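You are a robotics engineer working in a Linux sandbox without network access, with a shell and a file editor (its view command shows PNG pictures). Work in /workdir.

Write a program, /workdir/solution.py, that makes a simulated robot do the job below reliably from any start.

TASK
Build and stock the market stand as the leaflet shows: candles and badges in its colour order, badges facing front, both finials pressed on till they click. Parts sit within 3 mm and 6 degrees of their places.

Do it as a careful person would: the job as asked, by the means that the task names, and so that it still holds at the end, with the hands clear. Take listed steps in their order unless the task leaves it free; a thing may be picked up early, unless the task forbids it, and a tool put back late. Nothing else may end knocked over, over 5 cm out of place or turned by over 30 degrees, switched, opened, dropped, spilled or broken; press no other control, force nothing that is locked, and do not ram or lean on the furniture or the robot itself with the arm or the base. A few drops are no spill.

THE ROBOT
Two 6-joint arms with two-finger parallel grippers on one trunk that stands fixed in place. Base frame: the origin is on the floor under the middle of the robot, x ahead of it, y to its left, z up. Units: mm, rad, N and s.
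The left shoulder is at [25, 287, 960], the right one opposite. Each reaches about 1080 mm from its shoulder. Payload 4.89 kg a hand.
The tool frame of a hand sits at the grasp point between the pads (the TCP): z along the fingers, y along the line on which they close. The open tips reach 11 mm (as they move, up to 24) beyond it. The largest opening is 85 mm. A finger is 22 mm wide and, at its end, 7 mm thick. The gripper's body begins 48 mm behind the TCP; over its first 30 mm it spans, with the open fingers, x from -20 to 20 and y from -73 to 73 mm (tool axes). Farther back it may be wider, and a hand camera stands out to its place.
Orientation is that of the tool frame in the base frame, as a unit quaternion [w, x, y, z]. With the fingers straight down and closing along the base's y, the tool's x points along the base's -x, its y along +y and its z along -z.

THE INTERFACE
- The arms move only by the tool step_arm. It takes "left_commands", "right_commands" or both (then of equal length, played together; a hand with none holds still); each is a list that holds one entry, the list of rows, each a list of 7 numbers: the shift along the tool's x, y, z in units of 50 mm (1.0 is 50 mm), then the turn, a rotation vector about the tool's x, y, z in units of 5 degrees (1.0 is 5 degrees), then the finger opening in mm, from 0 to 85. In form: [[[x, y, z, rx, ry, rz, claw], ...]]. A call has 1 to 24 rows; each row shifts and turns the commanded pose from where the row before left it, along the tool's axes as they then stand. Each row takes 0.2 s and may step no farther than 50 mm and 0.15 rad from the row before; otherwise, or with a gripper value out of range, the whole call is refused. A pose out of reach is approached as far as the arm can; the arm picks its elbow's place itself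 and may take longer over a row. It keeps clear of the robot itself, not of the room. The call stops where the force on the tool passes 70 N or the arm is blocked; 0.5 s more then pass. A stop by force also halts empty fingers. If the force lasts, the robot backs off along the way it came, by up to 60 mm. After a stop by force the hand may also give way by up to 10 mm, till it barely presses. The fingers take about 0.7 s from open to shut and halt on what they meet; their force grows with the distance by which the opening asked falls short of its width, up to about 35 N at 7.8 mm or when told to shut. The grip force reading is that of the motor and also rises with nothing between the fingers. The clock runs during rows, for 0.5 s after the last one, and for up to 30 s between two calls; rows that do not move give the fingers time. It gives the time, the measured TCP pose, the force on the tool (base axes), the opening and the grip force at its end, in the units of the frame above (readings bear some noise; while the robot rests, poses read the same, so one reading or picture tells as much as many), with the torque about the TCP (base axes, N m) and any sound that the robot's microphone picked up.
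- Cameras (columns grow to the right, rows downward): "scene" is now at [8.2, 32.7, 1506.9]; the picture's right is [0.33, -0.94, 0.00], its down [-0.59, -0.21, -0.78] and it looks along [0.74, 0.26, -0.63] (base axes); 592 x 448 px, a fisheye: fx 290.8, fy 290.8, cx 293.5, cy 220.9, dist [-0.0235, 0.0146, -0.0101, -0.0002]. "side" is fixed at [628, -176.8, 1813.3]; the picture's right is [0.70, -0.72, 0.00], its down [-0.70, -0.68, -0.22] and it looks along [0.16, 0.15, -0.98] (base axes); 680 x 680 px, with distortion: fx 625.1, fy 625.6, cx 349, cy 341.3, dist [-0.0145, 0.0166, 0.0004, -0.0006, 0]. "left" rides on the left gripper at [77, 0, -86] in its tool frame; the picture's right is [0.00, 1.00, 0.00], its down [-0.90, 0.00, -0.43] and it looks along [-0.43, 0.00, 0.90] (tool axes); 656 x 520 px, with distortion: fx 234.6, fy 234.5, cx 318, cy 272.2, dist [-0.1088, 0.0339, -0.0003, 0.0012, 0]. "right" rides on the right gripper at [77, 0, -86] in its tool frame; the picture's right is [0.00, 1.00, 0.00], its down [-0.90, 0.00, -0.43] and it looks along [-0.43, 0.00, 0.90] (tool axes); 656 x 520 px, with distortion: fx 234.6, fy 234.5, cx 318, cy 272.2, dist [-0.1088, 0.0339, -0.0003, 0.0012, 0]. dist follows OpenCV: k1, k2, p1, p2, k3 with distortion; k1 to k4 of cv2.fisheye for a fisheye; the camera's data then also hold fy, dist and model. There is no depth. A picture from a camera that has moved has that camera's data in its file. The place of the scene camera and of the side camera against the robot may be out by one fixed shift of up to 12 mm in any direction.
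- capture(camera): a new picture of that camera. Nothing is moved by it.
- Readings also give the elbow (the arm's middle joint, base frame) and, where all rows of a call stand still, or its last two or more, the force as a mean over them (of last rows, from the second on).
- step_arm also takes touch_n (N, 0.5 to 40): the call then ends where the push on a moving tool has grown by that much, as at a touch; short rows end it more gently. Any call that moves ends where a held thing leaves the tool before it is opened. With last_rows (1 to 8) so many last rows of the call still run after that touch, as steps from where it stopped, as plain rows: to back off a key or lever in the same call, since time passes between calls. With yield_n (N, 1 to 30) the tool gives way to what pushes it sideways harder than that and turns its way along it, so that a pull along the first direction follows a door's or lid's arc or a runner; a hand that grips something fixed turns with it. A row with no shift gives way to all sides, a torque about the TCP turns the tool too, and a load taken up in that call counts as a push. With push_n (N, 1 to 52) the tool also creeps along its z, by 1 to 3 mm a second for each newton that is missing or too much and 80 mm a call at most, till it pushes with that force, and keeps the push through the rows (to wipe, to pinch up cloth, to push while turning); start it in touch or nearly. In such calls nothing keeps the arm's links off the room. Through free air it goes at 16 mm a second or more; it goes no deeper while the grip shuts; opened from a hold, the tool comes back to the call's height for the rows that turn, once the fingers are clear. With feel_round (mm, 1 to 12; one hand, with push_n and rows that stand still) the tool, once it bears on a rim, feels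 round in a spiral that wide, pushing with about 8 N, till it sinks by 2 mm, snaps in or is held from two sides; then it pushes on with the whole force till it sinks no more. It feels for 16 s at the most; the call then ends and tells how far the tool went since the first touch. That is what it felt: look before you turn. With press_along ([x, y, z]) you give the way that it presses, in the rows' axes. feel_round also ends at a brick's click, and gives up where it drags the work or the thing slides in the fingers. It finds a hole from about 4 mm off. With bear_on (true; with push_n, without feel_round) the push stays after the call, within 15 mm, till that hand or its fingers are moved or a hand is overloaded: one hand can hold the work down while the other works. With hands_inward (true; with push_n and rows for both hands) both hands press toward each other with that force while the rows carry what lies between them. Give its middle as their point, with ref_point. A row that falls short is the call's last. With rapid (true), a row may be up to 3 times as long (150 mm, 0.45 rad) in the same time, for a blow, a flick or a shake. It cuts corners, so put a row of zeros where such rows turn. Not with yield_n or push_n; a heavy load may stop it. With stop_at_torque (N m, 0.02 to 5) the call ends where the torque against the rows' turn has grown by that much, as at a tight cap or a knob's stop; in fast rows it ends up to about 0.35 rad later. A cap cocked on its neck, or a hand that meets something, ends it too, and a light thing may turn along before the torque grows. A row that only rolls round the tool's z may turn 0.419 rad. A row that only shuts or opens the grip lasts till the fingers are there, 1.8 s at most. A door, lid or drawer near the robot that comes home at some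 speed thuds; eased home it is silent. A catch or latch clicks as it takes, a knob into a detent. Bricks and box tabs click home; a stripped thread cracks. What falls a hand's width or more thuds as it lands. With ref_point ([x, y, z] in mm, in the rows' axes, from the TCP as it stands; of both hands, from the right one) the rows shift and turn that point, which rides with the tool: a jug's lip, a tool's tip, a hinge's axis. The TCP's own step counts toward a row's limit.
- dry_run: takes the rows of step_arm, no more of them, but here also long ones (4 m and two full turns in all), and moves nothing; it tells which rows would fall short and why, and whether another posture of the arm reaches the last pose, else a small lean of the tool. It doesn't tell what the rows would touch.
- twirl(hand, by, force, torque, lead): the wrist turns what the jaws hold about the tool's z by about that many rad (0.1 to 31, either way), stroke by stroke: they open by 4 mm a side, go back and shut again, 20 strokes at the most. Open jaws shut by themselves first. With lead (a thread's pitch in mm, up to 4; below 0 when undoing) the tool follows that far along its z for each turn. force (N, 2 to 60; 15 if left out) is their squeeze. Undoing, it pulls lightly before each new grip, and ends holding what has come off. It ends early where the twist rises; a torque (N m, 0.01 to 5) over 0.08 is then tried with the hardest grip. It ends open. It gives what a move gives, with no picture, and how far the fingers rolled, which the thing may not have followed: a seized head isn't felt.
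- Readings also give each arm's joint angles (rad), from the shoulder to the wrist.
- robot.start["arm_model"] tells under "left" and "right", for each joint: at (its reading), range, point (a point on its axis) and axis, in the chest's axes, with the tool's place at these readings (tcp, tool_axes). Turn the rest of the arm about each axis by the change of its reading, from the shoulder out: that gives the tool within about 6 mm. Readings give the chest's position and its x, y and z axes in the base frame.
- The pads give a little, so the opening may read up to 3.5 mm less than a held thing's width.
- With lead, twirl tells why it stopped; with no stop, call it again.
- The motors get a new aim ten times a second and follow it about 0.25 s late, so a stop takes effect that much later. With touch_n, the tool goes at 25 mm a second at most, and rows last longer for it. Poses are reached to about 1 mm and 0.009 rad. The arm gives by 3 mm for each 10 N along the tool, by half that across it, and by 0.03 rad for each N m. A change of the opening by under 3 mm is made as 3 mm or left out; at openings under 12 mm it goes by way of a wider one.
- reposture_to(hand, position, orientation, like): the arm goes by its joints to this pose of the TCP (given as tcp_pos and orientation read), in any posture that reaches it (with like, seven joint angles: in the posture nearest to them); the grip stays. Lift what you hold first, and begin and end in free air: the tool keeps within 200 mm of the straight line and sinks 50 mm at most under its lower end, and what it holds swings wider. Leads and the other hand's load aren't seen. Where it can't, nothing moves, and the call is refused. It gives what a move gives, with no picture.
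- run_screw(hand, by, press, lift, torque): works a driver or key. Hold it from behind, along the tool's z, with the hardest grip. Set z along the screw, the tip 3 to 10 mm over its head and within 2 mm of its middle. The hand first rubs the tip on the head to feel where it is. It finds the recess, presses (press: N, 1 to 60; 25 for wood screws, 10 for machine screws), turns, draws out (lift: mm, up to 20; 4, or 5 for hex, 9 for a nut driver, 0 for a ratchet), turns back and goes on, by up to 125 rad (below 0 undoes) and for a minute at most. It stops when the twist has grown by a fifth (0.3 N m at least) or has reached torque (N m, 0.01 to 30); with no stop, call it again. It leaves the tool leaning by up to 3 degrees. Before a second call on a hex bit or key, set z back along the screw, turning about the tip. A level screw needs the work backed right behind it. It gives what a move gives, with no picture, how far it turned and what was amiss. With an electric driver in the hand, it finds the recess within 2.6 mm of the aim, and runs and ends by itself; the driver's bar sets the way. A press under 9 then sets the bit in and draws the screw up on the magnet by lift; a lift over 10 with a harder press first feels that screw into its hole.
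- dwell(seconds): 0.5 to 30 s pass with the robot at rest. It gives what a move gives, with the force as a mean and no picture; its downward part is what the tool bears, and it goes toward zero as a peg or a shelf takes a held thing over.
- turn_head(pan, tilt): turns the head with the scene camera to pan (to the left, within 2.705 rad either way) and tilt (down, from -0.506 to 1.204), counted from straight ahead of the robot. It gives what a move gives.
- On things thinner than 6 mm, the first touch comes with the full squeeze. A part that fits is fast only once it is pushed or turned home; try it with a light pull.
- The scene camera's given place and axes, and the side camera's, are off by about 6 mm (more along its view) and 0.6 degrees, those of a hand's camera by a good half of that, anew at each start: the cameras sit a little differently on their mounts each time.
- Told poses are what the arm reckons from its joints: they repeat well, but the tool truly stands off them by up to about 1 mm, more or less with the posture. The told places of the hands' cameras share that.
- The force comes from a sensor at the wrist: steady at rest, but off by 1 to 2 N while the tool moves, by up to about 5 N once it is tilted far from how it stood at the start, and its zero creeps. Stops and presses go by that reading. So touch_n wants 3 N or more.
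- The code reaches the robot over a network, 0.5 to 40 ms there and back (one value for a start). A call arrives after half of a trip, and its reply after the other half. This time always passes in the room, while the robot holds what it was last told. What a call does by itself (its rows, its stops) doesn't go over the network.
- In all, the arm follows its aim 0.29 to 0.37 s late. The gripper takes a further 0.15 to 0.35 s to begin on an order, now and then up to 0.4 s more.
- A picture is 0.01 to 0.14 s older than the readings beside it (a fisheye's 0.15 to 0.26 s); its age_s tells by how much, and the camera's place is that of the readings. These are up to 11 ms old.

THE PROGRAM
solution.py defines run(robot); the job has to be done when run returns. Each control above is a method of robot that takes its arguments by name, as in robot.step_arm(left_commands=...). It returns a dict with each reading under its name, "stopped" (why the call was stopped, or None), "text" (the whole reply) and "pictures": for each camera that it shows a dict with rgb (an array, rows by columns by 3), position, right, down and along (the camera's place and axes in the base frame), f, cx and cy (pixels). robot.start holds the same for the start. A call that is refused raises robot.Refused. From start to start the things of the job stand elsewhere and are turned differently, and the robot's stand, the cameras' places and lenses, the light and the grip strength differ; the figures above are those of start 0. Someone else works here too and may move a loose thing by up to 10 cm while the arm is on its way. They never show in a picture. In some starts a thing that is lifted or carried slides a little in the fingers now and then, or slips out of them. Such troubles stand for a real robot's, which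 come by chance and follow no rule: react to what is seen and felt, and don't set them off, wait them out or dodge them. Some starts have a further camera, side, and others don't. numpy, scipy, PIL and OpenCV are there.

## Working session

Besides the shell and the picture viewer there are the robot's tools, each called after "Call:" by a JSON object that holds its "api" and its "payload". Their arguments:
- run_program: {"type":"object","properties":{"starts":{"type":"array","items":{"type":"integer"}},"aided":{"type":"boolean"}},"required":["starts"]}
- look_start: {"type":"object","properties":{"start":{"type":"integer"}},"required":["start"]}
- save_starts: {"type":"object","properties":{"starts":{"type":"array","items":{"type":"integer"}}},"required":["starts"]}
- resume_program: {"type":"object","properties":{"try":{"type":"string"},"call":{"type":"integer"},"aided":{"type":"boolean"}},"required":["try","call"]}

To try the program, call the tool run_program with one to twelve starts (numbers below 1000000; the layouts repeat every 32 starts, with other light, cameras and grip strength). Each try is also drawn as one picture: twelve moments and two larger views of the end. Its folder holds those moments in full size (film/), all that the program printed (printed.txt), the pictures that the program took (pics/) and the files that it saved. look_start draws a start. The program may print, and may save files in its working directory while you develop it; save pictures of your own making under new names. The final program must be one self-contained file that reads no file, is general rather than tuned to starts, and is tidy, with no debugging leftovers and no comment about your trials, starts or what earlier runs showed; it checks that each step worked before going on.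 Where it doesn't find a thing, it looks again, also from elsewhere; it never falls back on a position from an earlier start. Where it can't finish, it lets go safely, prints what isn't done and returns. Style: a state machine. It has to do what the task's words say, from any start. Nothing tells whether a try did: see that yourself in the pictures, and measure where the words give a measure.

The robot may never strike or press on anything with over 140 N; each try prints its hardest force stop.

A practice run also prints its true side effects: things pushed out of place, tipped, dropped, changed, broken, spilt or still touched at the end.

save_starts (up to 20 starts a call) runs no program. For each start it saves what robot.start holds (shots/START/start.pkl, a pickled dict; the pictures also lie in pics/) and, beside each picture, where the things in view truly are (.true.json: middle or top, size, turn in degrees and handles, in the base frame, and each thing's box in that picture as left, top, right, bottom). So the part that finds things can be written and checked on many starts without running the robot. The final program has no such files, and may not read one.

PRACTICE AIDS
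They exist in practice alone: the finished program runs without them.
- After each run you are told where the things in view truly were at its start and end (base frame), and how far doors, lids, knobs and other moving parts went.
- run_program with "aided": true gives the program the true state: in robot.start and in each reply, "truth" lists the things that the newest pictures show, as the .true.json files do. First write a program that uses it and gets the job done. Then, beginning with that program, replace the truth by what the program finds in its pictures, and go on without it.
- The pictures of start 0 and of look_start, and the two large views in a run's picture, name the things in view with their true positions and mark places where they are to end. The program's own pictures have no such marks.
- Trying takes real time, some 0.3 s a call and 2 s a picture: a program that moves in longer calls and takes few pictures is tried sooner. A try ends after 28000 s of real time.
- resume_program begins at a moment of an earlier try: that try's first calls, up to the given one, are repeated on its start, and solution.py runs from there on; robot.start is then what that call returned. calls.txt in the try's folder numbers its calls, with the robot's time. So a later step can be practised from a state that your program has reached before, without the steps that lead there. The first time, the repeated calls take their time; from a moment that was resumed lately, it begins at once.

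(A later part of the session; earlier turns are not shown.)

```bash
cd /workdir; cat src/g_job.py | head -420
```

```text
# ---------------------------------------------------------------------------
# The job
# ---------------------------------------------------------------------------

# Poses to look over the table from: position, yaw and tilt.
TOURS = {
    "right": [((860, -290, 1000), 0, 0), ((880, -240, 980), 0, 20), ((900, -20, 950), 0, 45),
              ((870, 10, 1000), 0, 20), ((790, 10, 1000), 0, 0)],
    "left": [((800, 320, 1000), 0, 0), ((900, 320, 980), 0, 10)],
}
DETOURS = [(0, 0, 0), (-20, 40, 20), (20, -40, 10), (-50, 0, 40)]       # shifts of the tours for further looks
LOOK_HEIGHT = 920.0

MAX_SLIDES, MAX_MISHAPS = 7, 9


class Step:
    """A place on the base or the tray, the part that belongs there, and the steps whose parts carry it."""

    def __init__(self, kind, colour, root, place, supports=()):
        self.kind, self.colour, self.root, self.place, self.supports = kind, colour, root, place, supports
        self.ledges = (TRAY_TOP - place[2, 3],) if root.kind == "tray" else HANDLING[kind].ledges
        self.depth = self.ledges[0]
        self.part, self.proud, self.clicked, self.presses = None, False, False, 0

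    def __str__(self):
        return f"{self.colour} {self.kind}"

    def carrier(self):
        if not self.supports:
            return self.root
        return self.supports[0].part if len(self.supports) == 1 else self.supports[0].part.parent

    def seat(self):
        """Where the part has to go, as its supports really stand."""
        if not self.supports:
            return self.root.world() @ self.place
        x, y, z = self.place[:3, 3]
        first, last = self.supports[0], self.supports[-1]
        xs = (x - 50, x + 50) if first is last else (first.place[0, 3], last.place[0, 3])
        left, right = [carry(support.part.world() @ inverse(support.place), (at, y, z + self.depth))
                       for support, at in zip((first, last), xs)]
        yaw = np.degrees(np.arctan2(*(right - left)[1::-1]))
        return at_height(pose((left + right) / 2), TABLE_Z + z) @ turn(EZ, yaw)


def leaflet_steps(base, badges, candles):
    sides = [Step("side", "brown", base, shift(x, 0, 8) @ turn(EZ, 90)) for x in (-125, 125)]
    lower = Step("candle shelf", "pink", base, shift(0, -30, 56), sides)
    upper = Step("badge shelf", "teal", base, shift(0, 30, 92), sides)
    posts = [Step("post", "amber", base, shift(x, 30, 93), [upper]) for x in (-100, 100)]
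    sign = Step("sign", "cream", base, shift(0, 30, 174), posts)
    return (sides + [lower, upper]
            + [Step("badge", colour, base, shift(44 * i, 30, 95), [upper]) for colour, i in zip(badges, ROW)]
            + [Step("candle", colour, base, shift(54 * i, -30, 20), [lower]) for colour, i in zip(candles, ROW)]
            + posts + [sign] + [Step("finial", "red", base, shift(x, 30, 211), [sign]) for x in (-100, 100)])


class Job:
    """The state machine. Each state is a method that returns the next one; a Trouble leads to recover."""

    def __init__(self, robot):
        self.refused = robot.Refused
        self.hands = [Hand(robot, "left"), Hand(robot, "right")]
        self.left, self.right = self.hands
        self.things, self.parts, self.steps, self.views = [], [], [], []
        self.hand = self.base = self.tray = self.leaflet = self.tray_places = self.room_at = self.area = None
        self.step = self.plan = self.goal = self.lost = None
        self.slides, self.mishaps, self.misses = 0, 0, []

    def run(self):
        state = self.survey
        while state:
            try:
                log("state", state.__name__, quiet=True)  #dev
                state = state()
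            except (Trouble, self.refused) as trouble:
                print(f"{self.step or state.__name__}: {trouble}")
                log("TROUBLE", state.__name__, trouble)  #dev
                state = None if state == self.give_up else self.recover

    # ----- moving -----

    def other_hand(self, hand):
        return self.right if hand is self.left else self.left

    def use(self, hand):
        """Park the other arm, so that this one has the table to itself."""
        if hand is not self.hand:
            self.park(self.other_hand(hand))
            self.hand = hand

    def park(self, hand):
        self.travel(hand, tool_pose((470, 460 * hand.sign, 1050)))

    def travel(self, hand, goal):
        for T in route(hand, goal, self.things):
            if (distance(T, hand.tool) > 1.5 or angle(T, hand.tool) > 1) and not hand.go(T, 32 if hand.load else 45):
                raise Trouble(f"the {hand.name} arm was stopped: {hand.stopped}")
        if distance(goal, hand.tool) > 8:
            raise Trouble(f"the {hand.name} arm fell short")

    def withdraw(self, slant=0):
        """Open the fingers and draw them off the part."""
        hand = self.hand
        hand.grip(self.plan.grip.opening)
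        goal = hand.within_reach(pose(way_out(hand.tool, slant) * (self.plan.clear + 10)) @ hand.tool)
        hand.glide((goal - hand.tool)[:3, 3], 15)

    def draw_out(self, height):
        """Raise the held part gently out of what it sits in. Where that comes along, set it back: False."""
        hand, start = self.hand, self.hand.tool
        pressed = hand.force[2] - hand.free_force[2]
        if pressed > 3:
            hand.rise(pressed / STIFFNESS)
        for aside in (1, -2, 2, -1):
            free = hand.rise(start[2, 3] + height - hand.tool[2, 3], 3.5, touch_n=4.5)
            log("draw", round(hand.tool[2, 3] - start[2, 3], 1), hand.force - hand.free_force, quiet=free)  #dev
            if hand.force[2] < hand.free_force[2] - 4.5:
                break
            if free:
                return True
            hand.glide(0.7 * aside * hand.tool[:3, 1])
        hand.glide((start - hand.tool)[:3, 3], 3.0, touch_n=10)
        return False

    # ----- looking -----

    def look_from(self, hand, T):
        """A view from the pose T, or from as little over it as is safe."""
        self.use(hand)
        obstacles = obstacles_of(self.things, but=hand.load)
        tools = [hand.within_reach(shift(z=z) @ T) for z in range(0, 200, 15)]
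        self.travel(hand, next((T for T in tools if is_clear(hand, T, obstacles)), tools[-1]))
        return hand.look()

    def tour(self, hand):
        detour = pose(DETOURS[self.mishaps % len(DETOURS)])
        return [self.look_from(hand, detour @ tool_pose(*stop)) for stop in TOURS[hand.name]]

    def circle(self, hand, thing, yaws, height):
        """Views of a thing, from this height or as little more as is safe, with the hand turned by each of the yaws."""
        views, sample = [], next(view for view in self.views if view.hand is hand)
        obstacles = obstacles_of(self.things, but=hand.load)
        for yaw in yaws:
            for z in np.arange(height, 1130, 30):
                over = at_height(pose(thing.middle()), z) @ turn(EZ, yaw)
                tools = [hand.within_reach(over @ tool_pose((x, y, 0), 0, tilt))
                         for x in (-40, 0, 40) for y in (-50, 0, 50) for tilt in (0, 20)]
                tools = [T for T in tools if hand.strain(T) < np.inf and is_clear(hand, T, obstacles)]
                if tools:
                    views.append(self.look_from(hand, max(tools, key=lambda T: sample.moved_to(T).coverage(thing))))
                    break
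        return views

    def step_aside(self):
        """A view from beside where the hand is, which shows the face of what it has just let go."""
        hand, obstacles = self.hand, obstacles_of(self.things)
        tools = [hand.within_reach(shift(z=z) @ hand.tool @ shift(y=y)) for z in (0, 20, 40, 80) for y in (-50, 50)]
        return self.look_from(hand, next((T for T in tools if is_clear(hand, T, obstacles)), hand.tool))

    def find(self, kind, colour, views, z, yaws, spread, play=SETTLED):
        (score, T), = ColourMap(views).places(SHAPES[kind].marks, shift(z=z), yaws, 1)
        thing = Thing(kind, colour, T, play)
        fit(views, {thing: spread}, self.things, (12, 8, 4, 2))
        log("find", kind, round(score, 2), thing.pose[:3, 3], round(yaw_of(thing.pose), 1), round(lean_of(thing.pose), 1), round(agreement(views, [thing], self.things), 2))  #dev
        if score < 0.4:
            raise Trouble(f"the {kind} is not to be seen")
        self.things.append(thing)
        return thing

    def find_again(self, root):
        """Look at the base or the tray from above, and find it also where it has been moved."""
        before = root.pose  #dev
        views = self.circle(self.hand, root, (0,), 980 + 25 * (self.mishaps % 3))
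        if track(views, root, self.things) < 0.8:
            views += self.circle(self.hand, root, (-45, 45), 1020)
            seek_moved(views, root, self.things)
            if track(views, root, self.things) < 0.5:
                raise Trouble(f"the {root.kind} is not to be seen")
        log("again", root.kind, root.pose[:3, 3], round(yaw_of(root.pose), 1), tw(before, root.pose), len(views), round(agreement(views, [root], self.things), 2))  #dev

    def fill_tray(self, views):
        def add(kind, colour, T):
            part = Thing(kind, colour, T)
            part.seat(self.tray.pose @ T, self.tray)
            self.tray_places[part] = T
            self.parts.append(part)
            self.things.append(part)
            return part

        for x in (35, 90):
            add("side", "brown", shift(x, 70, 4) @ turn(EZ, 90))
        for x in (-90, -30):
            add("post", "amber", shift(x, 115, 5))
        for kind, y, colours in (("badge", -120, BADGE_FIGURE.colours), ("candle", -55, CANDLE_FIGURE.colours)):
            row = [add(kind, None, shift(58 * i, y, 4)) for i in ROW]
            table = [[presence(views, Thing(kind, colour, part.world()), []) for colour in colours] for part in row]
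            order, _, lead = best_order(np.sqrt(table), colours)
            log(kind, order, round(lead, 2))  #dev
            if lead < 0.4:
                raise Trouble(f"the {kind}s in the tray cannot be told apart")
            for part, colour in zip(row, order):
                part.colour = colour
        on_tray = ColourMap(views, self.things, around(self.tray.pose[:2, 3], 130))
        for score, T in on_tray.places(SHAPES["finial"].marks, shift(z=TABLE_Z + TRAY_TOP), [0], 2):
            log("finial", round(score, 2), (inverse(self.tray.pose) @ T)[:3, 3])  #dev
            finial = add("finial", "red", inverse(self.tray.pose) @ T)
            finial.home, finial.play = None, UPRIGHT
            del self.tray_places[finial]
            fit(views, {finial: finial.play}, self.things, (8, 4, 2))

    def spot(self):
        """Look at the part that is to be taken, and bring its pose up to date."""
        part, view = self.plan.part, self.hand.look()
        before = part.world()
        agreed = track([view], part.lineage()[-1], self.things)
        log("spot", tw(before, part.world()), round(agreed, 2), edge_count([view], [part], self.things), round(presence([view], part, self.things), 2), quiet=agreed > 0.7 and distance(before, part.world()) < 2.5)  #dev
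        if agreed >= 0.5 and not is_missing([view], part, self.things):
            self.hand.trust(view)
        elif lean_of(before) > 6 and not part.parent and agreed > 0.25:
            part.pose = before          # the search saw this fallen part better than one close look does
        else:
            raise Trouble(f"the {part.kind} is not where it was")

    def sight(self, resting=False):
        """Look at the held part and at its seat, and bring both up to date."""
        hand, root, view = self.hand, self.step.root, self.hand.look()
        before = hand.load.pose, root.pose  #dev
        track_load([view], hand.load, self.things, resting)
        agreed = track([view], root, self.things)
        log("sight part", tw(before[0], hand.load.pose), edge_count([view], [hand.load], self.things), "root", tw(before[1], root.pose)[[0, 1, 5]], round(agreed, 2))  #dev
        if agreed < (0.5 if root is self.base else 0.3):
            raise Trouble(f"the {root.kind} is not where it was")
        hand.trust(view)
        return view

    # ----- states: getting ready -----

    def survey(self):
        """Find the base, the tray and the leaflet, and learn how the right hand's camera sits."""
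        self.things, self.parts, self.tray_places = [], [], {}
        for hand in self.hands:
            hand.claw, hand.mount = 20.0, hand.told_mount
        self.views = views = self.tour(self.right)
        self.base = self.find("base", "wood", views, TABLE_Z, FULL_TURN, ON_TABLE)
        self.tray = self.find("tray", "wood", views, TABLE_Z, FULL_TURN, ON_TABLE)
        self.leaflet = self.find("leaflet", "cream", views[1:3], TABLE_Z, np.arange(-150, -30, 3.0), LEANING)
        views += self.circle(self.right, self.base, (-60, 75), 950)
        self.calibrate([self.base, self.tray])
        self.fill_tray(views)
        return self.survey_rack

    def calibrate(self, things):
        fit(self.views, dict.fromkeys(things, ON_TABLE), self.things, (10, 6, 3, 2, 2), calibrate=True)
        errors = [outline_errors([view], [thing], self.things) for view in self.views for thing in things]
        log("calibrate", self.base.pose[:3, 3], round(yaw_of(self.base.pose), 2), [round((e < 1.2).mean(), 2) for e in errors if len(e) > 200])  #dev
        if any(np.percentile(each, 35) > 1.2 for each in errors if len(each) > 200):
            raise Trouble("the pictures do not agree with each other")

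    def survey_rack(self):
        """Learn how the left hand's camera sits, and find the shelves and the sign."""
        views = self.tour(self.left)
        self.views = self.views + views
        views += self.circle(self.left, self.base, (0, -75, 60), 950)
        self.views += views[len(TOURS["left"]):]
        self.calibrate([self.base])
        for kind, colour in (("candle shelf", "pink"), ("badge shelf", "teal"), ("sign", "cream")):
            self.parts.append(self.find(kind, colour, views, RACK_Z, HALF_TURN, ON_RACK, LOOSE))
        for part in self.parts[-3:]:
            seek_on_rack(views, part, self.things)
            log("rack", part.pose[:3, 3], round(agreement(views, [part], self.things), 2))  #dev
        colours = ColourMap(self.views, self.things)
        self.room_at, self.area = colours.room_around(self.base), colours.table_area()
        log("area", np.array(self.area).ravel())  #dev
        return self.read_leaflet

    def read_leaflet(self):
        fit(self.views, {self.leaflet: LEANING}, self.things, (12, 8, 4, 2))
        badges, candles = [figure.read(self.views, self.leaflet) for figure in (BADGE_FIGURE, CANDLE_FIGURE)]
        if not (badges and candles):
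            raise Trouble("the colours on the leaflet are not clear")
        print(f"The leaflet shows the badges {', '.join(badges)} and the candles {', '.join(candles)}.")
        self.steps, self.mishaps = leaflet_steps(self.base, badges, candles), 0
        return self.make_room

    def parts_for(self, step):
        return [part for part in self.parts
                if (part.kind, part.colour) == (step.kind, step.colour) and self.base not in part.lineage()]

    def make_room(self):
        """Draw the bare base to where the arms reach all its places, if they do so badly where it lies."""
        demands = [(self.parts_for(step)[0], step.place) for step in self.steps
                   if step.kind in ("side", "badge", "finial") and abs(step.place[0, 3]) > 50]
        found = self.slides < MAX_SLIDES and plan_slide(self.base, demands, self.hands, self.things, self.room_at)
        if not found:
            return self.choose
        self.plan, self.goal = found
        log("slide to", self.goal[:3, 3], round(yaw_of(self.goal)), self.plan.hand.name, round(self.plan.cost, 1))  #dev
        return self.approach

    def slide(self):
        hand, base = self.hand, self.base
        grip = inverse(base.pose) @ hand.tool
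        hand.follow([T @ grip for T in slide_path(base.pose, self.goal)[1:]], touch_n=25)
        log("slid", hand.stopped, hand.force, hand.opening, twist_between(self.goal @ grip, hand.tool)[:3])  #dev
        drawn = hand.tool @ inverse(grip)
        base.pose = shift(*drawn[:2, 3], TABLE_Z) @ turn(EZ, yaw_of(drawn))
        self.slides += 1
        self.withdraw()
        self.find_again(base)
        return self.make_room

    # ----- states: taking a part -----

    def stopovers(self, part):
        """Steps that put a part into one of the tray's free places for its kind, either way round."""
        free = [T for other, T in self.tray_places.items() if other.kind == part.kind and other.parent is not self.tray]
        yaws = (0, 180) if part.kind in ("side", "badge") else (0,)
        return [Step(part.kind, part.colour, self.tray, place @ turn(EZ, yaw)) for place in free for yaw in yaws]

    def best_plan(self, parts, steps):
        """The cheapest plan that brings one of the parts to the seat of one of the steps, with that step."""
        plans = [(plan_move(part, part.world(), step.seat(), self.hands, self.things), step)
                 for part in parts for step in steps]
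        return min((one for one in plans if one[0]), key=lambda one: one[0].cost, default=(None, self.step))

    def choose(self):
        """Plan the next step. A fallen part may have to go by way of the tray, or be laid down afresh."""
        self.step = step = next((step for step in self.steps if not step.part), None)
        self.plan = self.goal = None
        if not step:
            return self.square_up
        if self.mishaps > MAX_MISHAPS:
            return self.give_up
        self.plan, _ = self.best_plan(self.parts_for(step), [step])
        part = min(self.parts_for(step), key=lambda part: bool(part.parent))
        if not self.plan:
            stopovers = [other for other in self.stopovers(part)
                         if plan_move(part, other.seat(), step.seat(), self.hands, self.things)]
            self.plan, self.step = self.best_plan([part], stopovers)
        if not self.plan:
            goals = [step.seat()] + [other.seat() for other in stopovers]
            self.plan, self.goal = plan_turn_over(part, goals, self.hands, self.things, self.room_at)
        if not self.plan:
            self.lost = None if part.parent else part
            return self.nudge
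        log("==", str(self.step), self.plan.hand.name, tool_angles(self.plan.grip.pose).round(), round(self.plan.cost, 1), self.step.root.kind if self.goal is None else self.goal[:3, 3])  #dev
        return self.approach

    def nudge(self):
        """Push a part that no grip can take clear of what hems it in, or nearer to the robot."""
        found = self.lost and plan_nudge(self.lost, self.hands, self.things, self.area, self.mishaps)
        if found:
            hand, first, last, rolls = found
            self.use(hand)
            hand.claw = 0.0
            self.travel(hand, hand.within_reach(shift(z=30) @ first))
            if hand.go(shift(z=5) @ first, 5.0, touch_n=4):
                hand.go(shift(z=-6 * rolls) @ first, 1.5, touch_n=4)
            if rolls:
                hand.rise(-1.2)
            log("nudge", hand.name, tool_angles(first).round(), tool_angles(last).round(), (last - first)[:3, 3], rolls, (hand.tool - first)[:3, 3], hand.force)  #dev
            hand.go(shift(z=hand.tool[2, 3] - first[2, 3]) @ last, 4.0, touch_n=6)
            swept = (hand.tool - first)[:3, 3] * (1, 1, 0)
            self.lost.pose = pose(swept / 2 if rolls else swept) @ self.lost.pose
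            hand.glide(-3 * unit(swept))
            hand.rise(30, 10)
        raise Trouble("no grip reaches both the part and its place")

    def grip_pose(self, short=0.0):
        """The tool's pose for the grip, or that far short of it. A part in a seat is taken as the seat has it."""
        part = self.plan.part
        T = (part.world() if part.home is None else part.parent.world() @ part.home) @ self.plan.pick_turn
        return pose(way_out(T @ self.plan.grip.pose, self.plan.slant) * short) @ T @ self.plan.grip.pose

    def approach(self):
        hand, over = self.plan.hand, self.grip_pose(self.plan.clear)
        self.use(hand)
        hand.claw = self.plan.grip.opening
        self.travel(hand, hand.within_reach(at_height(over, max(LOOK_HEIGHT, over[2, 3]))))
        self.spot()
        return self.descend

    def descend(self):
        hand, guard = self.hand, {"touch_n": 6} if lean_of(self.plan.part.world()) > 6 else {}
        if not (hand.go(self.grip_pose(self.plan.clear), 25, **guard) and hand.go(self.grip_pose(6), touch_n=6)):
            raise Trouble("the fingers met something")
        self.spot()
        hand.free_force = hand.force
        hand.go(self.grip_pose(3), touch_n=4)
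        hand.glide((self.grip_pose() - hand.tool)[:3, 3], 2.0, touch_n=4)
        if self.plan.grip.grounded and not hand.bears():
            hand.rise(-4, 1.0, touch_n=3.5)
        log("at grip", twist_between(self.grip_pose(), hand.tool)[:3], hand.stopped, hand.force, quiet=not hand.stopped)  #dev
        return self.grasp

    def grasp(self):
        hand, plan = self.hand, self.plan
        held, before = inverse(hand.tool) @ plan.part.world() @ plan.pick_turn, hand.force
        if plan.grip.grounded:          # fingers that miss a flat part must not shut against the ground
            hand.grip(plan.grip.width - 3)
        if not plan.grip.grounded or hand.opening > plan.grip.width - 1.5:
            hand.grip(0.0)
        log("grasp", hand.opening, hand.force - before, twist_between(inverse(plan.grip.pose), held)[:3])  #dev
        if hand.claw or not -4 < hand.opening - plan.grip.width < 2:
            raise Trouble("the fingers did not close on the part")
        if plan.part is self.base:
            return self.slide
        hand.take(plan.part, plan.grip.squared(held))
        return self.lift

    def lift(self):
        hand, plan = self.hand, self.plan
        if not self.draw_out(FIRST_LIFT):
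            hand.let_go()
            raise Trouble("the part does not come free")
        away = way_out(hand.tool, plan.slant) * plan.clear
        if np.hypot(*away[:2]) > 5:
            hand.glide(away, 5.0, touch_n=6)
```

```bash
cd /workdir; sed -n 420,760p src/g_job.py
```

```text
            hand.glide(away, 5.0, touch_n=6)
        if self.goal is not None:
            return self.set_down
        # A part held by the pads' corners creeps out of them till it is upright, so there is no time to show it.
        return self.bring if plan.grip.grounded or plan.grip in HANDLING[plan.part.kind].grips else self.show

    def show(self):
        """Hold the part up before the other hand's camera, which sees from the side how it lies in the fingers."""
        hand, other, part = self.hand, self.other_hand(self.hand), self.plan.part
        self.travel(hand, tool_pose((560, 20 * hand.sign, 1060)))
        views = [hand.look()]
        other.claw = 20.0
        self.travel(other, tool_pose((575, 140 * other.sign, 1055), 0, 0, -35 * other.sign))
        views.append(other.look())
        self.park(other)
        before = part.pose  #dev
        hand.take(part, part.pose)
        track_load(views, part, self.things)
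        part.home, part.play = part.pose, np.minimum(part.play, 0.4)
        log("show", tw(before, part.pose), [edge_count([view], [part], self.things) for view in views], views[1].wobble[:3])  #dev
        return self.replan

    # ----- states: seating it -----

    def seated_tool(self, height):
        """The tool's pose with the held part this high over its seat."""
        return shift(z=height) @ self.step.seat() @ self.plan.seat_turn @ inverse(self.plan.part.pose)

    def seat_axes(self):
        return self.step.seat() @ self.plan.seat_turn

    def offset(self):
        """The held part's position from its seat, in the axes that it will have there."""
        return (inverse(self.seat_axes()) @ self.plan.part.world())[:3, 3]

    def bring(self):
        """Carry the part over all that stands on the base, and see that the base is still there."""
        hand, step = self.hand, self.step
        low = step.depth + SAG
        high = top_of([thing for thing in self.things if step.root in thing.lineage()]) + SAG - step.seat()[2, 3]
        for height in (high, low) if high > low + 12 else (low,):
            self.travel(hand, hand.within_reach(self.seated_tool(height)))
            self.sight()
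        self.misses = []
        return self.gauge

    def hover(self, aside, height):
        """Shift the held part to this place over its seat."""
        for _ in range(2):
            miss = (self.seat_axes() @ pose((*aside, height)) - self.plan.part.world())[:3, 3]
            if np.hypot(*miss[:2]) > 0.45 or abs(miss[2]) > 1.5:
                self.hand.glide(miss)

    def sink(self, force, floors, beyond=4.5):
        """Lower the held part till it bears with the force, or is held up when a little beyond one of the floors."""
        hand = self.hand
        for floor in floors:
            now = self.offset()[2]
            heights = np.arange(floor - beyond, now - 0.5, 1.5)
            heights = np.r_[heights[heights < floor + 6], heights[heights >= floor + 6][::2]][::-1]
            if len(heights):
                hand.follow([shift(z=height - now) @ hand.tool for height in heights], touch_n=force)
                log("sink", force, self.offset(), "TOUCH" if hand.stopped else "", hand.force - hand.free_force, quiet=not hand.bears())  #dev
                if hand.bears():
                    break
        return self.offset()[2]

    def rest_on_rim(self):
        """Take the held part to be level and at the height of the rim of its seat."""
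        part, tool = self.plan.part, self.hand.tool
        swing = np.cross(part.pose[:3, 2], tool[2, :3])[1]
        part.pose = pose(PAD_MIDDLE) @ pose(axes=spin(swing * EY)) @ pose(-PAD_MIDDLE) @ part.pose
        part.home = part.pose = inverse(tool) @ shift(z=self.step.depth - self.offset()[2]) @ part.world()

    def gauge(self):
        """Rest the part on the rim of its seat. That levels it and tells its height, so a look shows the rest."""
        hand, part, step = self.hand, self.plan.part, self.step
        beside = HANDLING[part.kind].beside
        aside = pose(self.seat_axes()[:3, :2] @ (beside or (0, 0)))
        height = max(self.offset()[2], step.depth + 4) if beside else step.depth + 8
        while hand.strain(aside @ self.seated_tool(height)) == np.inf and height > step.depth + 8:
            height -= 4
        if not hand.go(aside @ self.seated_tool(height), touch_n=8):
            raise Trouble("the part met something")
        hand.free_force = hand.force
        if not beside or self.sink(8, (step.depth,), 8.0) < step.depth - 6:
            self.sight()
            return self.insert
        before = part.pose  #dev
        self.rest_on_rim()
        view = self.sight(resting=True)
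        self.rest_on_rim()
        fit([view], {part: part.play * (1, 1, 0.05, 1, 0.1, 1)}, self.things, (6, 3, 2))
        part.home = part.pose
        log("gauge", tw(before, part.pose), "off", tw(self.seat_axes(), part.world()), edge_count([view], [part], self.things))  #dev
        return self.insert

    def insert(self):
        """Lower the part into its seat; where it lands on a ledge, hop round till it goes on.

        A part that spans two supports and lands on one dips onto the other, which then goes along with the hops.
        """
        hand, step, hop = self.hand, self.step, self.step.depth + 2.5
        hand.sounds = ""
        hand.rise(hop + 0.5 - self.offset()[2])
        if angle(hand.tool, self.seated_tool(0)) > 0.4:
            hand.go(pose(self.seat_axes()[:3, :2] @ likeliest_spot(self.misses)) @ self.seated_tool(hop + 0.5))
        dip = 5.0 if len(step.supports) > 1 else 1.5
        for _ in range(8 if len(step.supports) > 1 else 4):
            self.hover(likeliest_spot(self.misses), hop)
            height = self.sink(9, (*step.ledges, 0), 7.5 if step.kind == "side" else 4.5)
            if height < {"finial": 6.5, "side": 4.5}.get(step.kind, min(step.ledges) / 4):
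                return self.settle
            self.misses.append(self.offset()[:2])
            ledge = min(step.ledges, key=lambda level: abs(level - height))
            if not ledge - dip < height < ledge + 1.5:
                break
            hop = min(ledge + 2.5, height + 4)
        if len(self.misses) >= 8 + 4 * self.mishaps or not self.draw_out(max(step.depth - height, 0) + 4 + 2 * dip):
            raise Trouble("the part does not go in")
        return self.gauge

    def settle(self):
        """Push a finial, or a side that sticks, on as far as the fingers' hold allows."""
        kind = self.step.kind
        if (kind == "finial" and "snap" not in self.hand.sounds) or (kind == "side" and self.offset()[2] > 2.2):
            self.sink(16, (0,))
        self.step.clicked = "snap" in self.hand.sounds
        return self.release

    def release(self):
        part, step = self.plan.part, self.step
        step.proud = self.offset()[2] > 2.2
        self.hand.let_go()
        part.seat(step.seat(), step.carrier())
        step.part, step.presses = part, 0
        self.withdraw()
        return self.verify

    def lose(self, step, why):
        """Take it that a step's part is no longer in its seat."""
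        self.lost, step.part = step.part, None
        self.lost.lay(self.lost.world())
        raise Trouble(why)

    def verify(self):
        """See that the part sits in its place; press it down where that is in doubt or where it has to click."""
        step, part, view = self.step, self.step.part, self.step_aside()
        if track([view], step.root, self.things) < 0.5:
            raise Trouble(f"the {step.root.kind} is not where it was")
        log("verify", tw(step.seat(), part.world()), edge_count([view], [part], self.things), round(presence([view], part, self.things, -1), 2))  #dev
        if is_missing([view], part, self.things):
            self.lose(step, "the part did not stay in its seat")
        doubtful = step.proud or agreement([view], [part], self.things) < 0.5
        if step.presses < (2 if step.kind == "finial" and not step.clicked else 1 if doubtful else 0):
            return self.press_down
        if step.root is self.base:
            self.mishaps = 0
        return self.choose

    def press_down(self):
        """Press on top of the part with the shut fingers, which also tells how high it stands."""
        step = self.step
        step.presses += 1
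        step.part.seat(step.seat(), step.carrier())
        hand, T = plan_press(step.part, self.hands, self.things)
        self.use(hand)
        hand.claw, hand.sounds = 0.0, ""
        self.travel(hand, hand.within_reach(shift(z=step.depth + 8) @ T))
        view = hand.look()
        track([view], step.root, self.things)
        hand.trust(view)
        T = plan_press(step.part, [hand], self.things)[1]
        if hand.go(shift(z=5) @ T, 3.0, touch_n=4):
            hand.rise(-10, 1.5, touch_n=4)
        log("on top", hand.name, tool_angles(T), (hand.tool - T)[:3, 3], hand.force)  #dev
        for force in (28, 40, 52) if step.kind == "finial" else (10,):
            if "snap" not in hand.sounds and hand.tool[2, 3] > T[2, 3] - 4:
                hand.press(force)
                log("press", force, (hand.tool - T)[:3, 3], hand.force)  #dev
        height = hand.tool[2, 3] - T[2, 3]
        hand.rise(30, 10)
        hand.grip(30.0)
        step.clicked |= "snap" in hand.sounds
        if abs(height) > 3.5 and not step.clicked:
            self.lose(step, "the part does not sit right")
        step.proud = False
        return self.verify

    # ----- states: putting things right, and ending -----

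    def recover(self):
        """Draw the hand clear, look where things are now, and go on from there."""
        hand, plan, step = self.hand, self.plan, self.step
        self.mishaps += 1
        if self.mishaps > MAX_MISHAPS:
            return self.give_up
        if not self.steps:
            return self.survey
        if hand.load and self.goal is not None and self.find_resting_place():
            return self.set_down
        if hand.load:
            sunk = step.depth + 9 - self.offset()[2]
            if sunk > 2 and np.hypot(*self.offset()[:2]) < 10 and not self.draw_out(sunk):
                return self.release
            self.find_again(step.root)
            return self.show
        if plan and hand is plan.hand and distance(hand.tool, self.grip_pose()) < plan.clear:
            self.withdraw(plan.slant)
        if plan and plan.part is not self.base and not step.part:
            self.lost = plan.part
        self.find_again(self.base)
        if self.lost:
            return self.search
        if step and step.part:
            return self.verify
        return self.choose if self.steps[0].part else self.make_room

    def replan(self):
        """Go on with the held part. Where its seat has got out of reach, put it into the tray or onto the table."""
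        hand, part = self.hand, self.plan.part
        handling, obstacles = HANDLING[part.kind], obstacles_of(self.things, but=part)
        for step in [self.step] + self.stopovers(part):
            tools, strains = handling.strains(hand, step.seat(), inverse(part.pose))
            cost, i = roomiest(hand, tools, strains, self.plan.grip.width + 4, obstacles)
            if cost < np.inf:
                self.step, self.plan.seat_turn = step, handling.turns[i]
                return self.bring
        if not self.find_resting_place():
            raise Trouble("the seat is out of reach")
        return self.set_down

    def find_resting_place(self):
        """Make a free place on the table the goal for the held part, if the hand reaches one."""
        hand, part = self.hand, self.hand.load
        stance = pose(axes=spin(np.cross(hand.tool[:3, 2], -EZ)) @ part.world()[:3, :3])
        rests = resting_poses(part, [stance], part.middle(), self.things, self.room_at)
        self.goal = next((T for T in rests if hand.strain(T @ inverse(part.pose)) < np.inf), None)
        self.plan.seat_turn = np.eye(4)
        return self.goal is not None

    def set_down(self):
        """Lay the held part on the table at the goal."""
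        hand = self.hand
        T = self.goal @ self.plan.seat_turn @ inverse(hand.load.pose)
        self.travel(hand, hand.within_reach(shift(z=SAG) @ T))
        if hand.go(shift(z=4) @ T, 3.5, touch_n=5):
            hand.rise(-8, 1.5, touch_n=5)
        self.lost, self.mishaps = hand.load, self.mishaps + 1
        hand.let_go()
        self.withdraw()
        return self.search

    def views_round(self, part, height):
        hand = self.left if part.middle()[1] > 60 else self.right
        hand.claw = 20.0
        return self.circle(hand, part, (0, -65, 65), height)

    def seek(self, views, part):
        """Whether the views show the part somewhere on the table, and closer ones bear that out."""
        last = part.world()
        return (seek_part(views, part, last, self.things, self.area)
                and seek_part(views + self.views_round(part, 880), part, last, self.things, around(part.middle(), 60)))

    def search(self):
        """Look for a part that is not where it was taken to be: round its old place, then all over the table."""
        part, step, self.plan, self.goal = self.lost, self.step, None, None
        if distance(part.world(), self.tray.pose) < 260:
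            self.use(self.right)
            self.find_again(self.tray)
        views = self.views_round(part, 960)
        track(views, part, self.things)
        log("search", part.middle(), round(presence(views, part, self.things), 2), edge_count(views, [part], self.things))  #dev
        if presence(views, part, self.things) < 0.7 or agreement(views, [part], self.things) < 0.85:
            if not (self.seek(views, part) or self.seek(self.tour(self.left) + self.tour(self.right), part)):
                raise Trouble("the part is not to be seen")
            log("found", part.middle(), part.world()[:3, 2], part.world()[:3, 1])  #dev
        self.lost = None
        if not part.parent:
            rest(part, self.things)
        if part in self.tray_places and is_at(part, self.tray.pose @ self.tray_places[part]):
            part.seat(self.tray.pose @ self.tray_places[part], self.tray)
        elif is_at(part, step.seat()):
            part.seat(step.seat(), step.carrier())
            step.part, step.proud, step.presses = part, True, 0
            return self.verify
        return self.choose if self.steps[0].part or not part.parent else self.make_room

    def square_up(self):
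        """Ease the shelves to the back of their play, which makes up for the badges' leaning forward in their slots."""
        base, found = self.base, plan_push(self.base, self.hands, self.things)
        if not found:
            return self.inspect
        hand, push = found
        self.use(hand)
        hand.claw, short = 0.0, shift(y=-8) @ push
        self.travel(hand, base.pose @ STANDOFF @ push)
        view = hand.look()
        if track([view], base, self.things) < 0.5:
            raise Trouble("the stand is not where it was")
        hand.trust(view)
        if hand.go(base.pose @ short, 5.0, touch_n=5):
            print('before', hand.name, tool_angles(hand.tool).round(), hand.force @ base.pose[:3, :3])     #dev
            hand.go(base.pose @ push, 1.0, touch_n=7)
        print('pushed', hand.stopped, hand.force @ base.pose[:3, :3], (inverse(base.pose) @ hand.tool - push)[:3, 3])     #dev
        hand.follow([hand.within_reach(base.pose @ T) for T in (short, STANDOFF @ push)])
        hand.grip(20.0)
        return self.inspect

    def inspect(self):
        """Look the finished stand over; a part that is no longer in its place is fetched again."""
        views = self.circle(self.hand, self.base, (0, -60, 60), 1000)
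        if track(views, self.base, self.things) < 0.5:
            raise Trouble("the stand is not where it was")
        log("inspect", [(round(float(presence(views, s.part, self.things)), 1), round(agreement(views, [s.part], self.things), 1)) for s in self.steps])  #dev
        for self.step in self.steps:
            if is_missing(views, self.step.part, self.things):
                self.lose(self.step, "the part is no longer in its seat")
        self.step = None
        return self.finish

    def finish(self):
        for hand in self.hands:
            self.park(hand)
        loose = sum(step.kind == "finial" and not step.clicked for step in self.steps)
        print(f"Not done: no click was heard from {loose} finial(s)." if loose else "The stand is built and stocked.")

    def give_up(self):
        """Say what is left, lay down what is held, and draw the arms back."""
        print("Not done:", ", ".join(str(step) for step in self.steps if not step.part) or "the last check")
        if self.hand and self.hand.load and self.find_resting_place():
            self.set_down()
        for hand in self.hands:
            self.park(hand)


def run(robot):
    Job(robot).run()
```

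```bash
cd /workdir; cat src/d_find.py
```

```text
# ---------------------------------------------------------------------------
# Finding things on the table
# ---------------------------------------------------------------------------

WORK_AREA = ((520.0, 1280.0), (-640.0, 700.0))
CELL = 4.0
FULL_TURN, HALF_TURN = np.arange(-180, 180, 3.0), np.arange(-90, 90, 2.0)
TELLING = {"cream": "white", "amber": "vivid amber", "orange": "vivid amber"}       # shades that no wood has


class ColourMap:
    """What some views say about the colours on level planes over the table: 1 yes, -1 no, 0 not seen."""

    def __init__(self, views, known=(), area=WORK_AREA):
        self.views, self.area = views, area
        self.solids = {view: [thing.solid(view) for thing in known] for view in views}
        self.levels, self.layers = {}, {}

    def level(self, z):
        if z not in self.levels:
            points = level_grid(*self.area, CELL, z)
            flat, self.levels[z] = points.reshape(-1, 3), []
            for view in self.views:
                seen = view.shows(flat)
                seen[seen] = ~hidden(view.eye[:3, 3], flat[seen], self.solids[view], 2.0, 6.0)
                self.levels[z].append((seen.reshape(points.shape[:2]), view.colours(view.pixels(points))))
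        return self.levels[z]

    def layer(self, z, colour):
        z = TABLE_Z + 6.0 * round((z - TABLE_Z) / 6.0)
        if (z, colour) not in self.layers:
            votes = sum(seen * (2.0 * is_colour(rgb, colour) - 1) for seen, rgb in self.level(z))
            count = sum(seen.astype(float) for seen, _ in self.level(z))
            self.layers[z, colour] = np.pad((votes / np.maximum(count, 1)).astype(np.float32), 60)
        return self.layers[z, colour]

    def places(self, marks, stance, yaws, count):
        """The best level places for a thing with these marks that stands like stance: score and pose."""
        points = carry(stance, [point for point, _, _ in marks])
        layers = [self.layer(point[2], colour) for point, (_, colour, _) in zip(points, marks)]
        weights = np.array([weight for _, _, weight in marks], np.float32)
        rows, columns = np.array(layers[0].shape) - 120
        scores = np.zeros((len(yaws), rows, columns), np.float32)
        for score, yaw in zip(scores, yaws):
            cells = np.round(carry(turn(EZ, yaw), points)[:, :2] / CELL).astype(int) + 60
            for (i, j), layer, weight in zip(cells, layers, weights / np.abs(weights).sum()):
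                score += weight * layer[i:i + rows, j:j + columns]
        found = []
        for _ in range(count):
            k, i, j = np.unravel_index(scores.argmax(), scores.shape)
            place = shift(self.area[0][0] + i * CELL, self.area[1][0] + j * CELL) @ turn(EZ, yaws[k]) @ stance
            found.append((float(scores[k, i, j]), place))
            alike = np.abs((np.asarray(yaws) - yaws[k] + 180) % 360 - 180) < 20
            scores[alike, max(i - 4, 0):i + 5, max(j - 4, 0):j + 5] = -9
        return found

    def table_area(self):
        """The ranges of x and y over which the grey of the table top shows."""
        grey = cv2.medianBlur(np.uint8(self.layer(TABLE_Z, "grey")[60:-60, 60:-60] > 0), 7)
        _, labels, sizes, _ = cv2.connectedComponentsWithStats(grey)
        points = level_grid(*self.area, CELL, TABLE_Z)[labels == 1 + sizes[1:, cv2.CC_STAT_AREA].argmax()]
        return [tuple(np.percentile(points[:, i], (0.2, 99.8))) for i in (0, 1)]

    def room_around(self, thing):
        """A function that tells how far points lie inside the free table top, were the thing not there."""
        points = level_grid(*self.area, CELL, TABLE_Z)
        own = (np.abs(carry(inverse(thing.world()), points)[..., :2]) < thing.shape.boxes[0, 3:5] + 6).all(-1)
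        free = np.uint8(own | (self.layer(TABLE_Z, "grey")[60:-60, 60:-60] > 0))
        free = cv2.medianBlur(cv2.morphologyEx(free, cv2.MORPH_CLOSE, np.ones((3, 3), np.uint8)), 3)
        room = CELL * (distance_transform_edt(free) - distance_transform_edt(1 - free))

        def room_at(spots):
            cells = np.round((spots[..., :2] - points[0, 0, :2]) / CELL).astype(int)
            return room[tuple(np.moveaxis(np.clip(cells, 0, np.array(room.shape) - 1), -1, 0))]
        return room_at


def best_order(table, colours):
    """The likeliest order of the colours, its score and its lead over the next, from a table [place, colour]."""
    scores = {order: table[range(len(order)), order].sum() for order in itertools.permutations(range(len(colours)))}
    first, second = sorted(scores, key=scores.get, reverse=True)[:2]
    return [colours[i] for i in first], scores[first], scores[first] - scores[second]


class Figure:
    """A picture on the leaflet with a row of parts: their spots, bare paper, and the landmarks of each colour."""

    INKS = {"red": (0.6, 0.16, 0.19), "orange": (0.66, 0.36, 0.22), "yellow": (0.78, 0.62, 0.22),
            "green": (0.25, 0.42, 0.26), "blue": (0.2, 0.28, 0.47), "purple": (0.37, 0.23, 0.46)}

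    def __init__(self, colours, spots, paper, **landmarks):
        self.colours, self.spots, self.paper, self.landmarks = colours, spots, paper, landmarks

    def glance(self, view, leaflet):
        """How well a view shows the landmarks, and the colours of the row that lies among them."""
        def sample(points, shifts):
            world = carry(leaflet.world() @ SHEET, shifts.reshape(-1, 1, 3) + np.pad(points, ((0, 0), (0, 1))))
            return view.colours(view.pixels(world)) * view.shows(world)[..., None]

        shifts = level_grid((-24, 25), (-12, 13), 1.0, 0.0).reshape(-1, 3)
        paper = sample(self.paper, shifts)
        white = np.percentile(paper, 85, axis=(0, 1)) + 1
        fits = [likeness(sample(points, shifts) / white, name).mean(1) for name, points in self.landmarks.items()]
        fits = np.prod(fits, 0) * (np.minimum((paper / white).min(2), 1) ** 3).mean(1)
        row = sample(self.spots, shifts[fits.argmax()] + level_grid((-3, 4), (-3, 4), 1.5, 0.0)) / white
        return fits.max() * row.any(2).all(), row.mean(0)

    def read(self, views, leaflet):
        """The order of the colours, where the two views that show it best are clear about it and agree; else None."""
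        def pattern(rgb):
            return unit(np.ravel(rgb - np.mean(rgb, 0))).reshape(-1, 3)

        inks, orders = pattern([self.INKS[name] for name in self.colours]), []
        for shown, row in sorted((self.glance(view, leaflet) for view in views), key=lambda glance: -glance[0])[:2]:
            order, score, lead = best_order(pattern(row) @ inks.T, self.colours)
            log("figure", round(float(shown), 2), round(score, 2), round(lead, 2), order)  #dev
            orders.append(order if shown > 0.02 and score > 0.85 and lead > 0.04 else None)
        return orders[0] if orders[0] == orders[1] else None


BADGE_FIGURE = Figure(          # the finished stand
    ("orange", "green", "blue", "purple"), [(-102 + 11.9 * i, 60.5 - 1.15 * i) for i in ROW],
    paper=[(-139, 72), (-65, 68), (-102, 86), (-149, 52), (-56, 48), (-120, 87), (-84, 84)],
    red=[(-129, 84), (-74.5, 78)],
    teal=[(x, 49.5 - 0.11 * (x + 100)) for x in (-138, -120, -106, -91, -66)],
    pink=[(x, 34 - 0.1 * (x + 100)) for x in (-135, -120, -106, -91, -77)])
CANDLE_FIGURE = Figure(         # the stand from above
    ("red", "yellow", "green", "purple"), [(104.5 + 26.9 * i, 30.3) for i in ROW],
    paper=[(22, 30), (22, 60), (186, 30), (186, 60), (110, 86), (160, 86)],
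    red=[(x + dx, 60.3) for x in (54.5, 154.5) for dx in (-2, 2)],
    teal=[(x, y) for x in (60, 105, 150) for y in (51, 69)],
    pink=[(104.5 + 26.9 * i, 30.3) for i in range(-2, 3)])


def around(point, reach):
    return (point[0] - reach, point[0] + reach), (point[1] - reach, point[1] + reach)


def track(views, root, things):
    """Bring a thing and what it carries up to date; the share of their edges that the views bear out."""
    group = [thing for thing in things if root in thing.lineage()]
    fit(views, {thing: thing.play for thing in group}, things, (5, 3, 2))
    if agreement(views, group, things) < 0.75:
        refit(views, root, [root.pose], 3 * np.array(root.play), things, (16, 10, 6, 3, 2))
    return agreement(views, group, things)


def track_load(views, part, things, resting=False):
    """Bring the pose of a part in the fingers up to date. Unless it is resting, it may have slid and swung far.

    The hand's own camera sees it edge-on, so a slide shows clearly only on a wide part, or in a second view.
    """
    spread = part.play
    if len(views) > 1:
        spread = np.where(part.play > 1, 4, 1) * part.play
    fit(views, {part: spread}, things, (5, 3, 2))
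    telling = len(views) > 1 or np.ptp(part.shape.corners[:, 0]) > 100
    if telling and not resting and agreement(views[-1:], [part], things) < 0.8:
        down = unit(-views[0].tool[2, :3] * (1, 0, 1))
        starts = [pose(PAD_MIDDLE + slid * down) @ turn(EY, swung) @ pose(-PAD_MIDDLE) @ part.home
                  for slid in (0, 7, 14, 22, -6) for swung in (0, -7, 7, -15, 15, -26, 26)]
        refit(views, part, starts, 2 * part.play, things, (8, 4, 2))


def seek_on_rack(views, part, things):
    """Where the edges do not bear out the place of a shelf or the sign, try the next likeliest ones."""
    if agreement(views, [part], things) < 0.9:
        colours = ColourMap(views, [thing for thing in things if thing is not part])
        stances = shift(z=RACK_Z), shift(z=RACK_Z - 8)
        places = [T for stance in stances for _, T in colours.places(part.shape.marks, stance, HALF_TURN, 5)]
        refit(views, part, places, ON_RACK, things, (12, 8, 4, 2))
        refit(views, part, [part.pose @ shift(x) for x in (-30, -15, 15, 30)], ON_RACK, things, (12, 8, 4, 2))


def seek_moved(views, root, things):
    """Fit the base or the tray, with what it carries, from the likeliest places near where it was."""
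    group = [thing for thing in things if root in thing.lineage()]
    marks = [(carry(inverse(root.pose) @ thing.world(), point), colour, weight)
             for thing in group for point, colour, weight in thing.shape.marks]
    others = [thing for thing in things if thing not in group]
    colours = ColourMap(views, others, around(root.pose[:2, 3], 330))
    found = colours.places(marks, shift(z=TABLE_Z), yaw_of(root.pose) + np.arange(-60, 61, 2.0), 5)
    refit(views, root, [T for _, T in found], ON_TABLE, things, (12, 8, 4, 2))


class Stain:
    """Where a view has a part's colour over the table: above 0 yes, below 0 no, 0 where that cannot be told."""

    SPAN, GRAIN = 1.8, 0.009        # of the undistorted picture, in tangents

    def __init__(self, view, part, things):
        self.back = inverse(view.eye)
        rays = 1500 * level_grid((-self.SPAN, self.SPAN), (-self.SPAN, self.SPAN), self.GRAIN, 1.0)
        far, eye = carry(view.eye, rays.reshape(-1, 3)), view.eye[:3, 3]
        shade = TELLING.get(part.colour, part.colour)
        own = is_colour(view.colours(view.lens(rays)), shade).ravel()
        alike = [thing.solid(view) for thing in things if thing is not part
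                 and (TELLING.get(thing.colour, thing.colour) == shade or thing.kind == "leaflet")]
        votes = np.where(own & hidden(eye, far, [TABLE], 0, 0), 1.0, -0.5) * view.shows(far)
        votes[own] *= ~hidden(eye, far[own], alike, 2, 0)
        self.votes = np.float32(votes.reshape(rays.shape[:2]))
        self.blur(2.0)

    def blur(self, width):
        self.soft = cv2.GaussianBlur(self.votes, (0, 0), width)

    def at(self, points):
        """The votes at points, and where these are in the picture."""
        local = carry(self.back, points)
        cells = (local[..., :2] / np.maximum(local[..., 2:], 1) + self.SPAN) / self.GRAIN + 0.5
        cells = np.clip(cells, 0, len(self.soft) - 1)
        return self.soft[cells[..., 0].astype(int), cells[..., 1].astype(int)], cells

    def cover(self, bodies):
        """For each body of points, how much more of the picture it covers with the colour than without."""
        votes, cells = self.at(bodies)
        cells = cells - cells.mean(1, keepdims=True)
        return votes.mean(1) * np.abs(np.linalg.det(cells.transpose(0, 2, 1) @ cells)) ** 0.3


def poses_by_colour(views, part, things, area):
    """Resting poses in which a part accounts for most of its colour in the views, the best first.

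    They are found by a random search uphill.
    """
    stains, chance = [Stain(view, part, things) for view in views], np.random.default_rng(len(views))
    body = part.shape.body[:64] - part.shape.middle
    agility = 8 / np.sqrt((body ** 2).mean(0).sum() - (body ** 2).mean(0) + 200)      # rad about each of its axes
    grid = level_grid(*area, 7.0, TABLE_Z + 300).reshape(-1, 3)
    grounds = np.full(len(grid), TABLE_Z + 20)
    for thing in things:
        if thing is not part and thing.kind != "leaflet":
            corners = carry(thing.world(), thing.shape.corners)
            over = ((grid > corners.min(0) - 30) & (grid < corners.max(0) + 30))[:, :2].all(1)
            grounds[over] = np.maximum(grounds[over], min(corners[:, 2].max(), TABLE_Z + 110))
    nearest = cKDTree(grid[:, :2])

    def settled(middles, turns):
        """The middles, moved so that the part neither floats nor sinks into the table, and their scores."""
        points = middles[:, None] + body @ turns.transpose(0, 2, 1)
        lowest, (off, i) = points[..., 2].min(1), nearest.query(middles[:, :2])
        drop = (np.clip(lowest, TABLE_Z, grounds[i] + 4) - lowest)[:, None] * EZ
        return middles + drop, sum(stain.cover(points + drop[:, None]) for stain in stains) - 1e6 * (off > 7)

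    reach, heights = np.abs(body).max(), TABLE_Z + np.arange(4, 160, 10)
    spots = np.vstack([(grid * (1, 1, 0) + z * EZ)[z < grounds + min(reach, 50)] for z in heights])
    votes = np.array([stain.at(spots)[0] for stain in stains])
    spots = spots[np.argsort(-(np.sqrt(votes + 0.51) * (votes != 0)).sum(0))[:int(30 + 12 * reach)]]
    turns = Rotation.random(6000, chance).as_matrix()
    middles, scores = settled(chance.choice(spots, 6000), turns)
    for size in np.geomspace(1.0, 0.06, 24):
        best = np.argsort(-scores)[:int(60 + 200 * size)]
        for stain in stains:
            stain.blur(0.4 + 1.3 * size)
        steps = chance.normal(0, size, (10, len(best), 6)) * np.linspace(0, 1, 10)[:, None, None]
        swings = Rotation.from_rotvec((steps[..., 3:] * agility).reshape(-1, 3)).as_matrix()
        turns = (turns[best] @ swings.reshape(10, -1, 3, 3)).reshape(-1, 3, 3)
        middles, scores = settled((middles[best] + 12 * steps[..., :3]).reshape(-1, 3), turns)
        kept = scores.reshape(10, -1).argmax(0) * len(best) + np.arange(len(best))
        middles, turns, scores = middles[kept], turns[kept], scores[kept]
    return [pose(middles[i], turns[i]) @ pose(-part.shape.middle) for i in np.argsort(-scores)]


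def turned_over(part, T, turns):
    """A part's poses after each of the turns about its middle."""
    return [T @ pose(part.shape.middle) @ each @ pose(-part.shape.middle) for each in turns]


def levelled(part, T):
    """A part's pose, set square on the ground where it very nearly is so; a round part gets a level y."""
    if part.shape.rounds:
        T = T @ turn(EZ, np.degrees(np.arctan2(-T[2, 1], -T[2, 0])))
    up = T[2, :3]
    swing = np.cross(np.eye(3)[np.abs(up).argmax()] * np.sign(up[np.abs(up).argmax()]), up)
    if np.linalg.norm(swing) * np.ptp(part.shape.corners, axis=0).max() > (4 if part.kind == "finial" else 3):
        return T
    return turned_over(part, T, [pose(axes=spin(swing))])[0]


def likely_poses(views, part, things, area):
    """Where a lost part may be: where its colour is, straight under where it was, or shifted on the level."""
    middle, places = pose(part.shape.middle), []
    for T in poses_by_colour(views, part, things, area):
        if all(distance(T @ middle, other @ middle) > 6 or abs(T[:3, 2] @ other[:3, 2]) < 0.97 for other in places):
            places.append(T)
    flips = [np.eye(4)] + [turn(axis, 180) for axis in np.eye(3)[:1 if part.shape.rounds else 3]]
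    starts = [start for T in places[:3] for start in turned_over(part, T, flips)]
    starts += [at_height(part.world(), z) for z in (TABLE_Z + 3, RACK_Z)]
    if part.shape.marks:
        colours = ColourMap(views, [thing for thing in things if thing is not part], area)
        yaws = [0] if part.shape.rounds else HALF_TURN
        starts += [T for z in (TABLE_Z, RACK_Z) for _, T in colours.places(part.shape.marks, shift(z=z), yaws, 2)]
    return starts


def faces_rightly(views, badge):
    """Whether the views from behind a badge show its colour in its middle, and those from the front its button."""
    ring, score = carry(badge.world() @ shift(0, -2, 28.5) @ turn(EX, 90), 10.5 * np.array(compass(12))), 0.0
    for view in views:
        coloured = is_colour(view.colours(view.pixels(ring)), badge.colour)
        score += unit(view.eye[:3, 3] - ring[0]) @ badge.world()[:3, 1] * (view.shows(ring) @ (coloured - 0.5))
    return score > 0


def is_plausible(views, part, things):
    """Whether the views bear out a loose part's pose; a tall one does not stand on its tip."""
    if part.kind in ("candle", "post") and lean_of(part.pose) > 150:
        return False
    if part.colour == "cream":          # paper and glare are cream too, so edges have to tell
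        return presence(views, part, things) > 0.5 and agreement(views, [part], things) > 0.7
    return (presence(views, part, things, shade=TELLING.get(part.colour)) > 0.5
            and agreement(views, [part], things) > 0.38 and (part.kind != "badge" or faces_rightly(views, part)))


def best_fit(views, part, starts, last, things):
    """The best pose that a loose part's fit reaches from the starts; None where the views bear out none."""
    found = []
    for start in starts:
        part.lay(start)
        for view in views:
            view.wobble = np.zeros(6)
        fit(views, {part: (4, 4, 4, 20, 20, 1) if part.kind == "finial" else ANYHOW}, things, (8, 5, 3, 2))
        # Of two poses that look alike, the likelier has turned over less and has its foot nearer to the old place.
        doubt = lean_of(inverse(last) @ part.pose) / 30 + np.hypot(*(part.pose - last)[:2, 3]) / 25
        log("  seek", part.middle(), part.pose[:3, 2], part.pose[:3, 1], edge_count(views, [part], things), round(merit(views, [part], things)), round(presence(views, part, things), 2), round(doubt, 1), quiet=True)  #dev
        if is_plausible(views, part, things):
            found.append((merit(views, [part], things) - doubt, part.pose))
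    return max(found, key=lambda one: one[0])[1] if found else None


def seek_part(views, part, last, things, area):
    """Find a part, last known at the pose last, however it lies in an area; False where the views do not show it."""
    T = best_fit(views, part, likely_poses(views, part, things, area), last, things)
    if T is not None and part.kind == "finial":
        turns = [turn(EZ, yaw) @ turn(EY, lean) for lean in (45, 90, 135) for yaw in range(0, 360, 45)]
        T = best_fit(views, part, turned_over(part, T, [np.eye(4), turn(EY, 180)] + turns), last, things)
    part.lay(last if T is None else T, LOOSE)
    return T is not None
```

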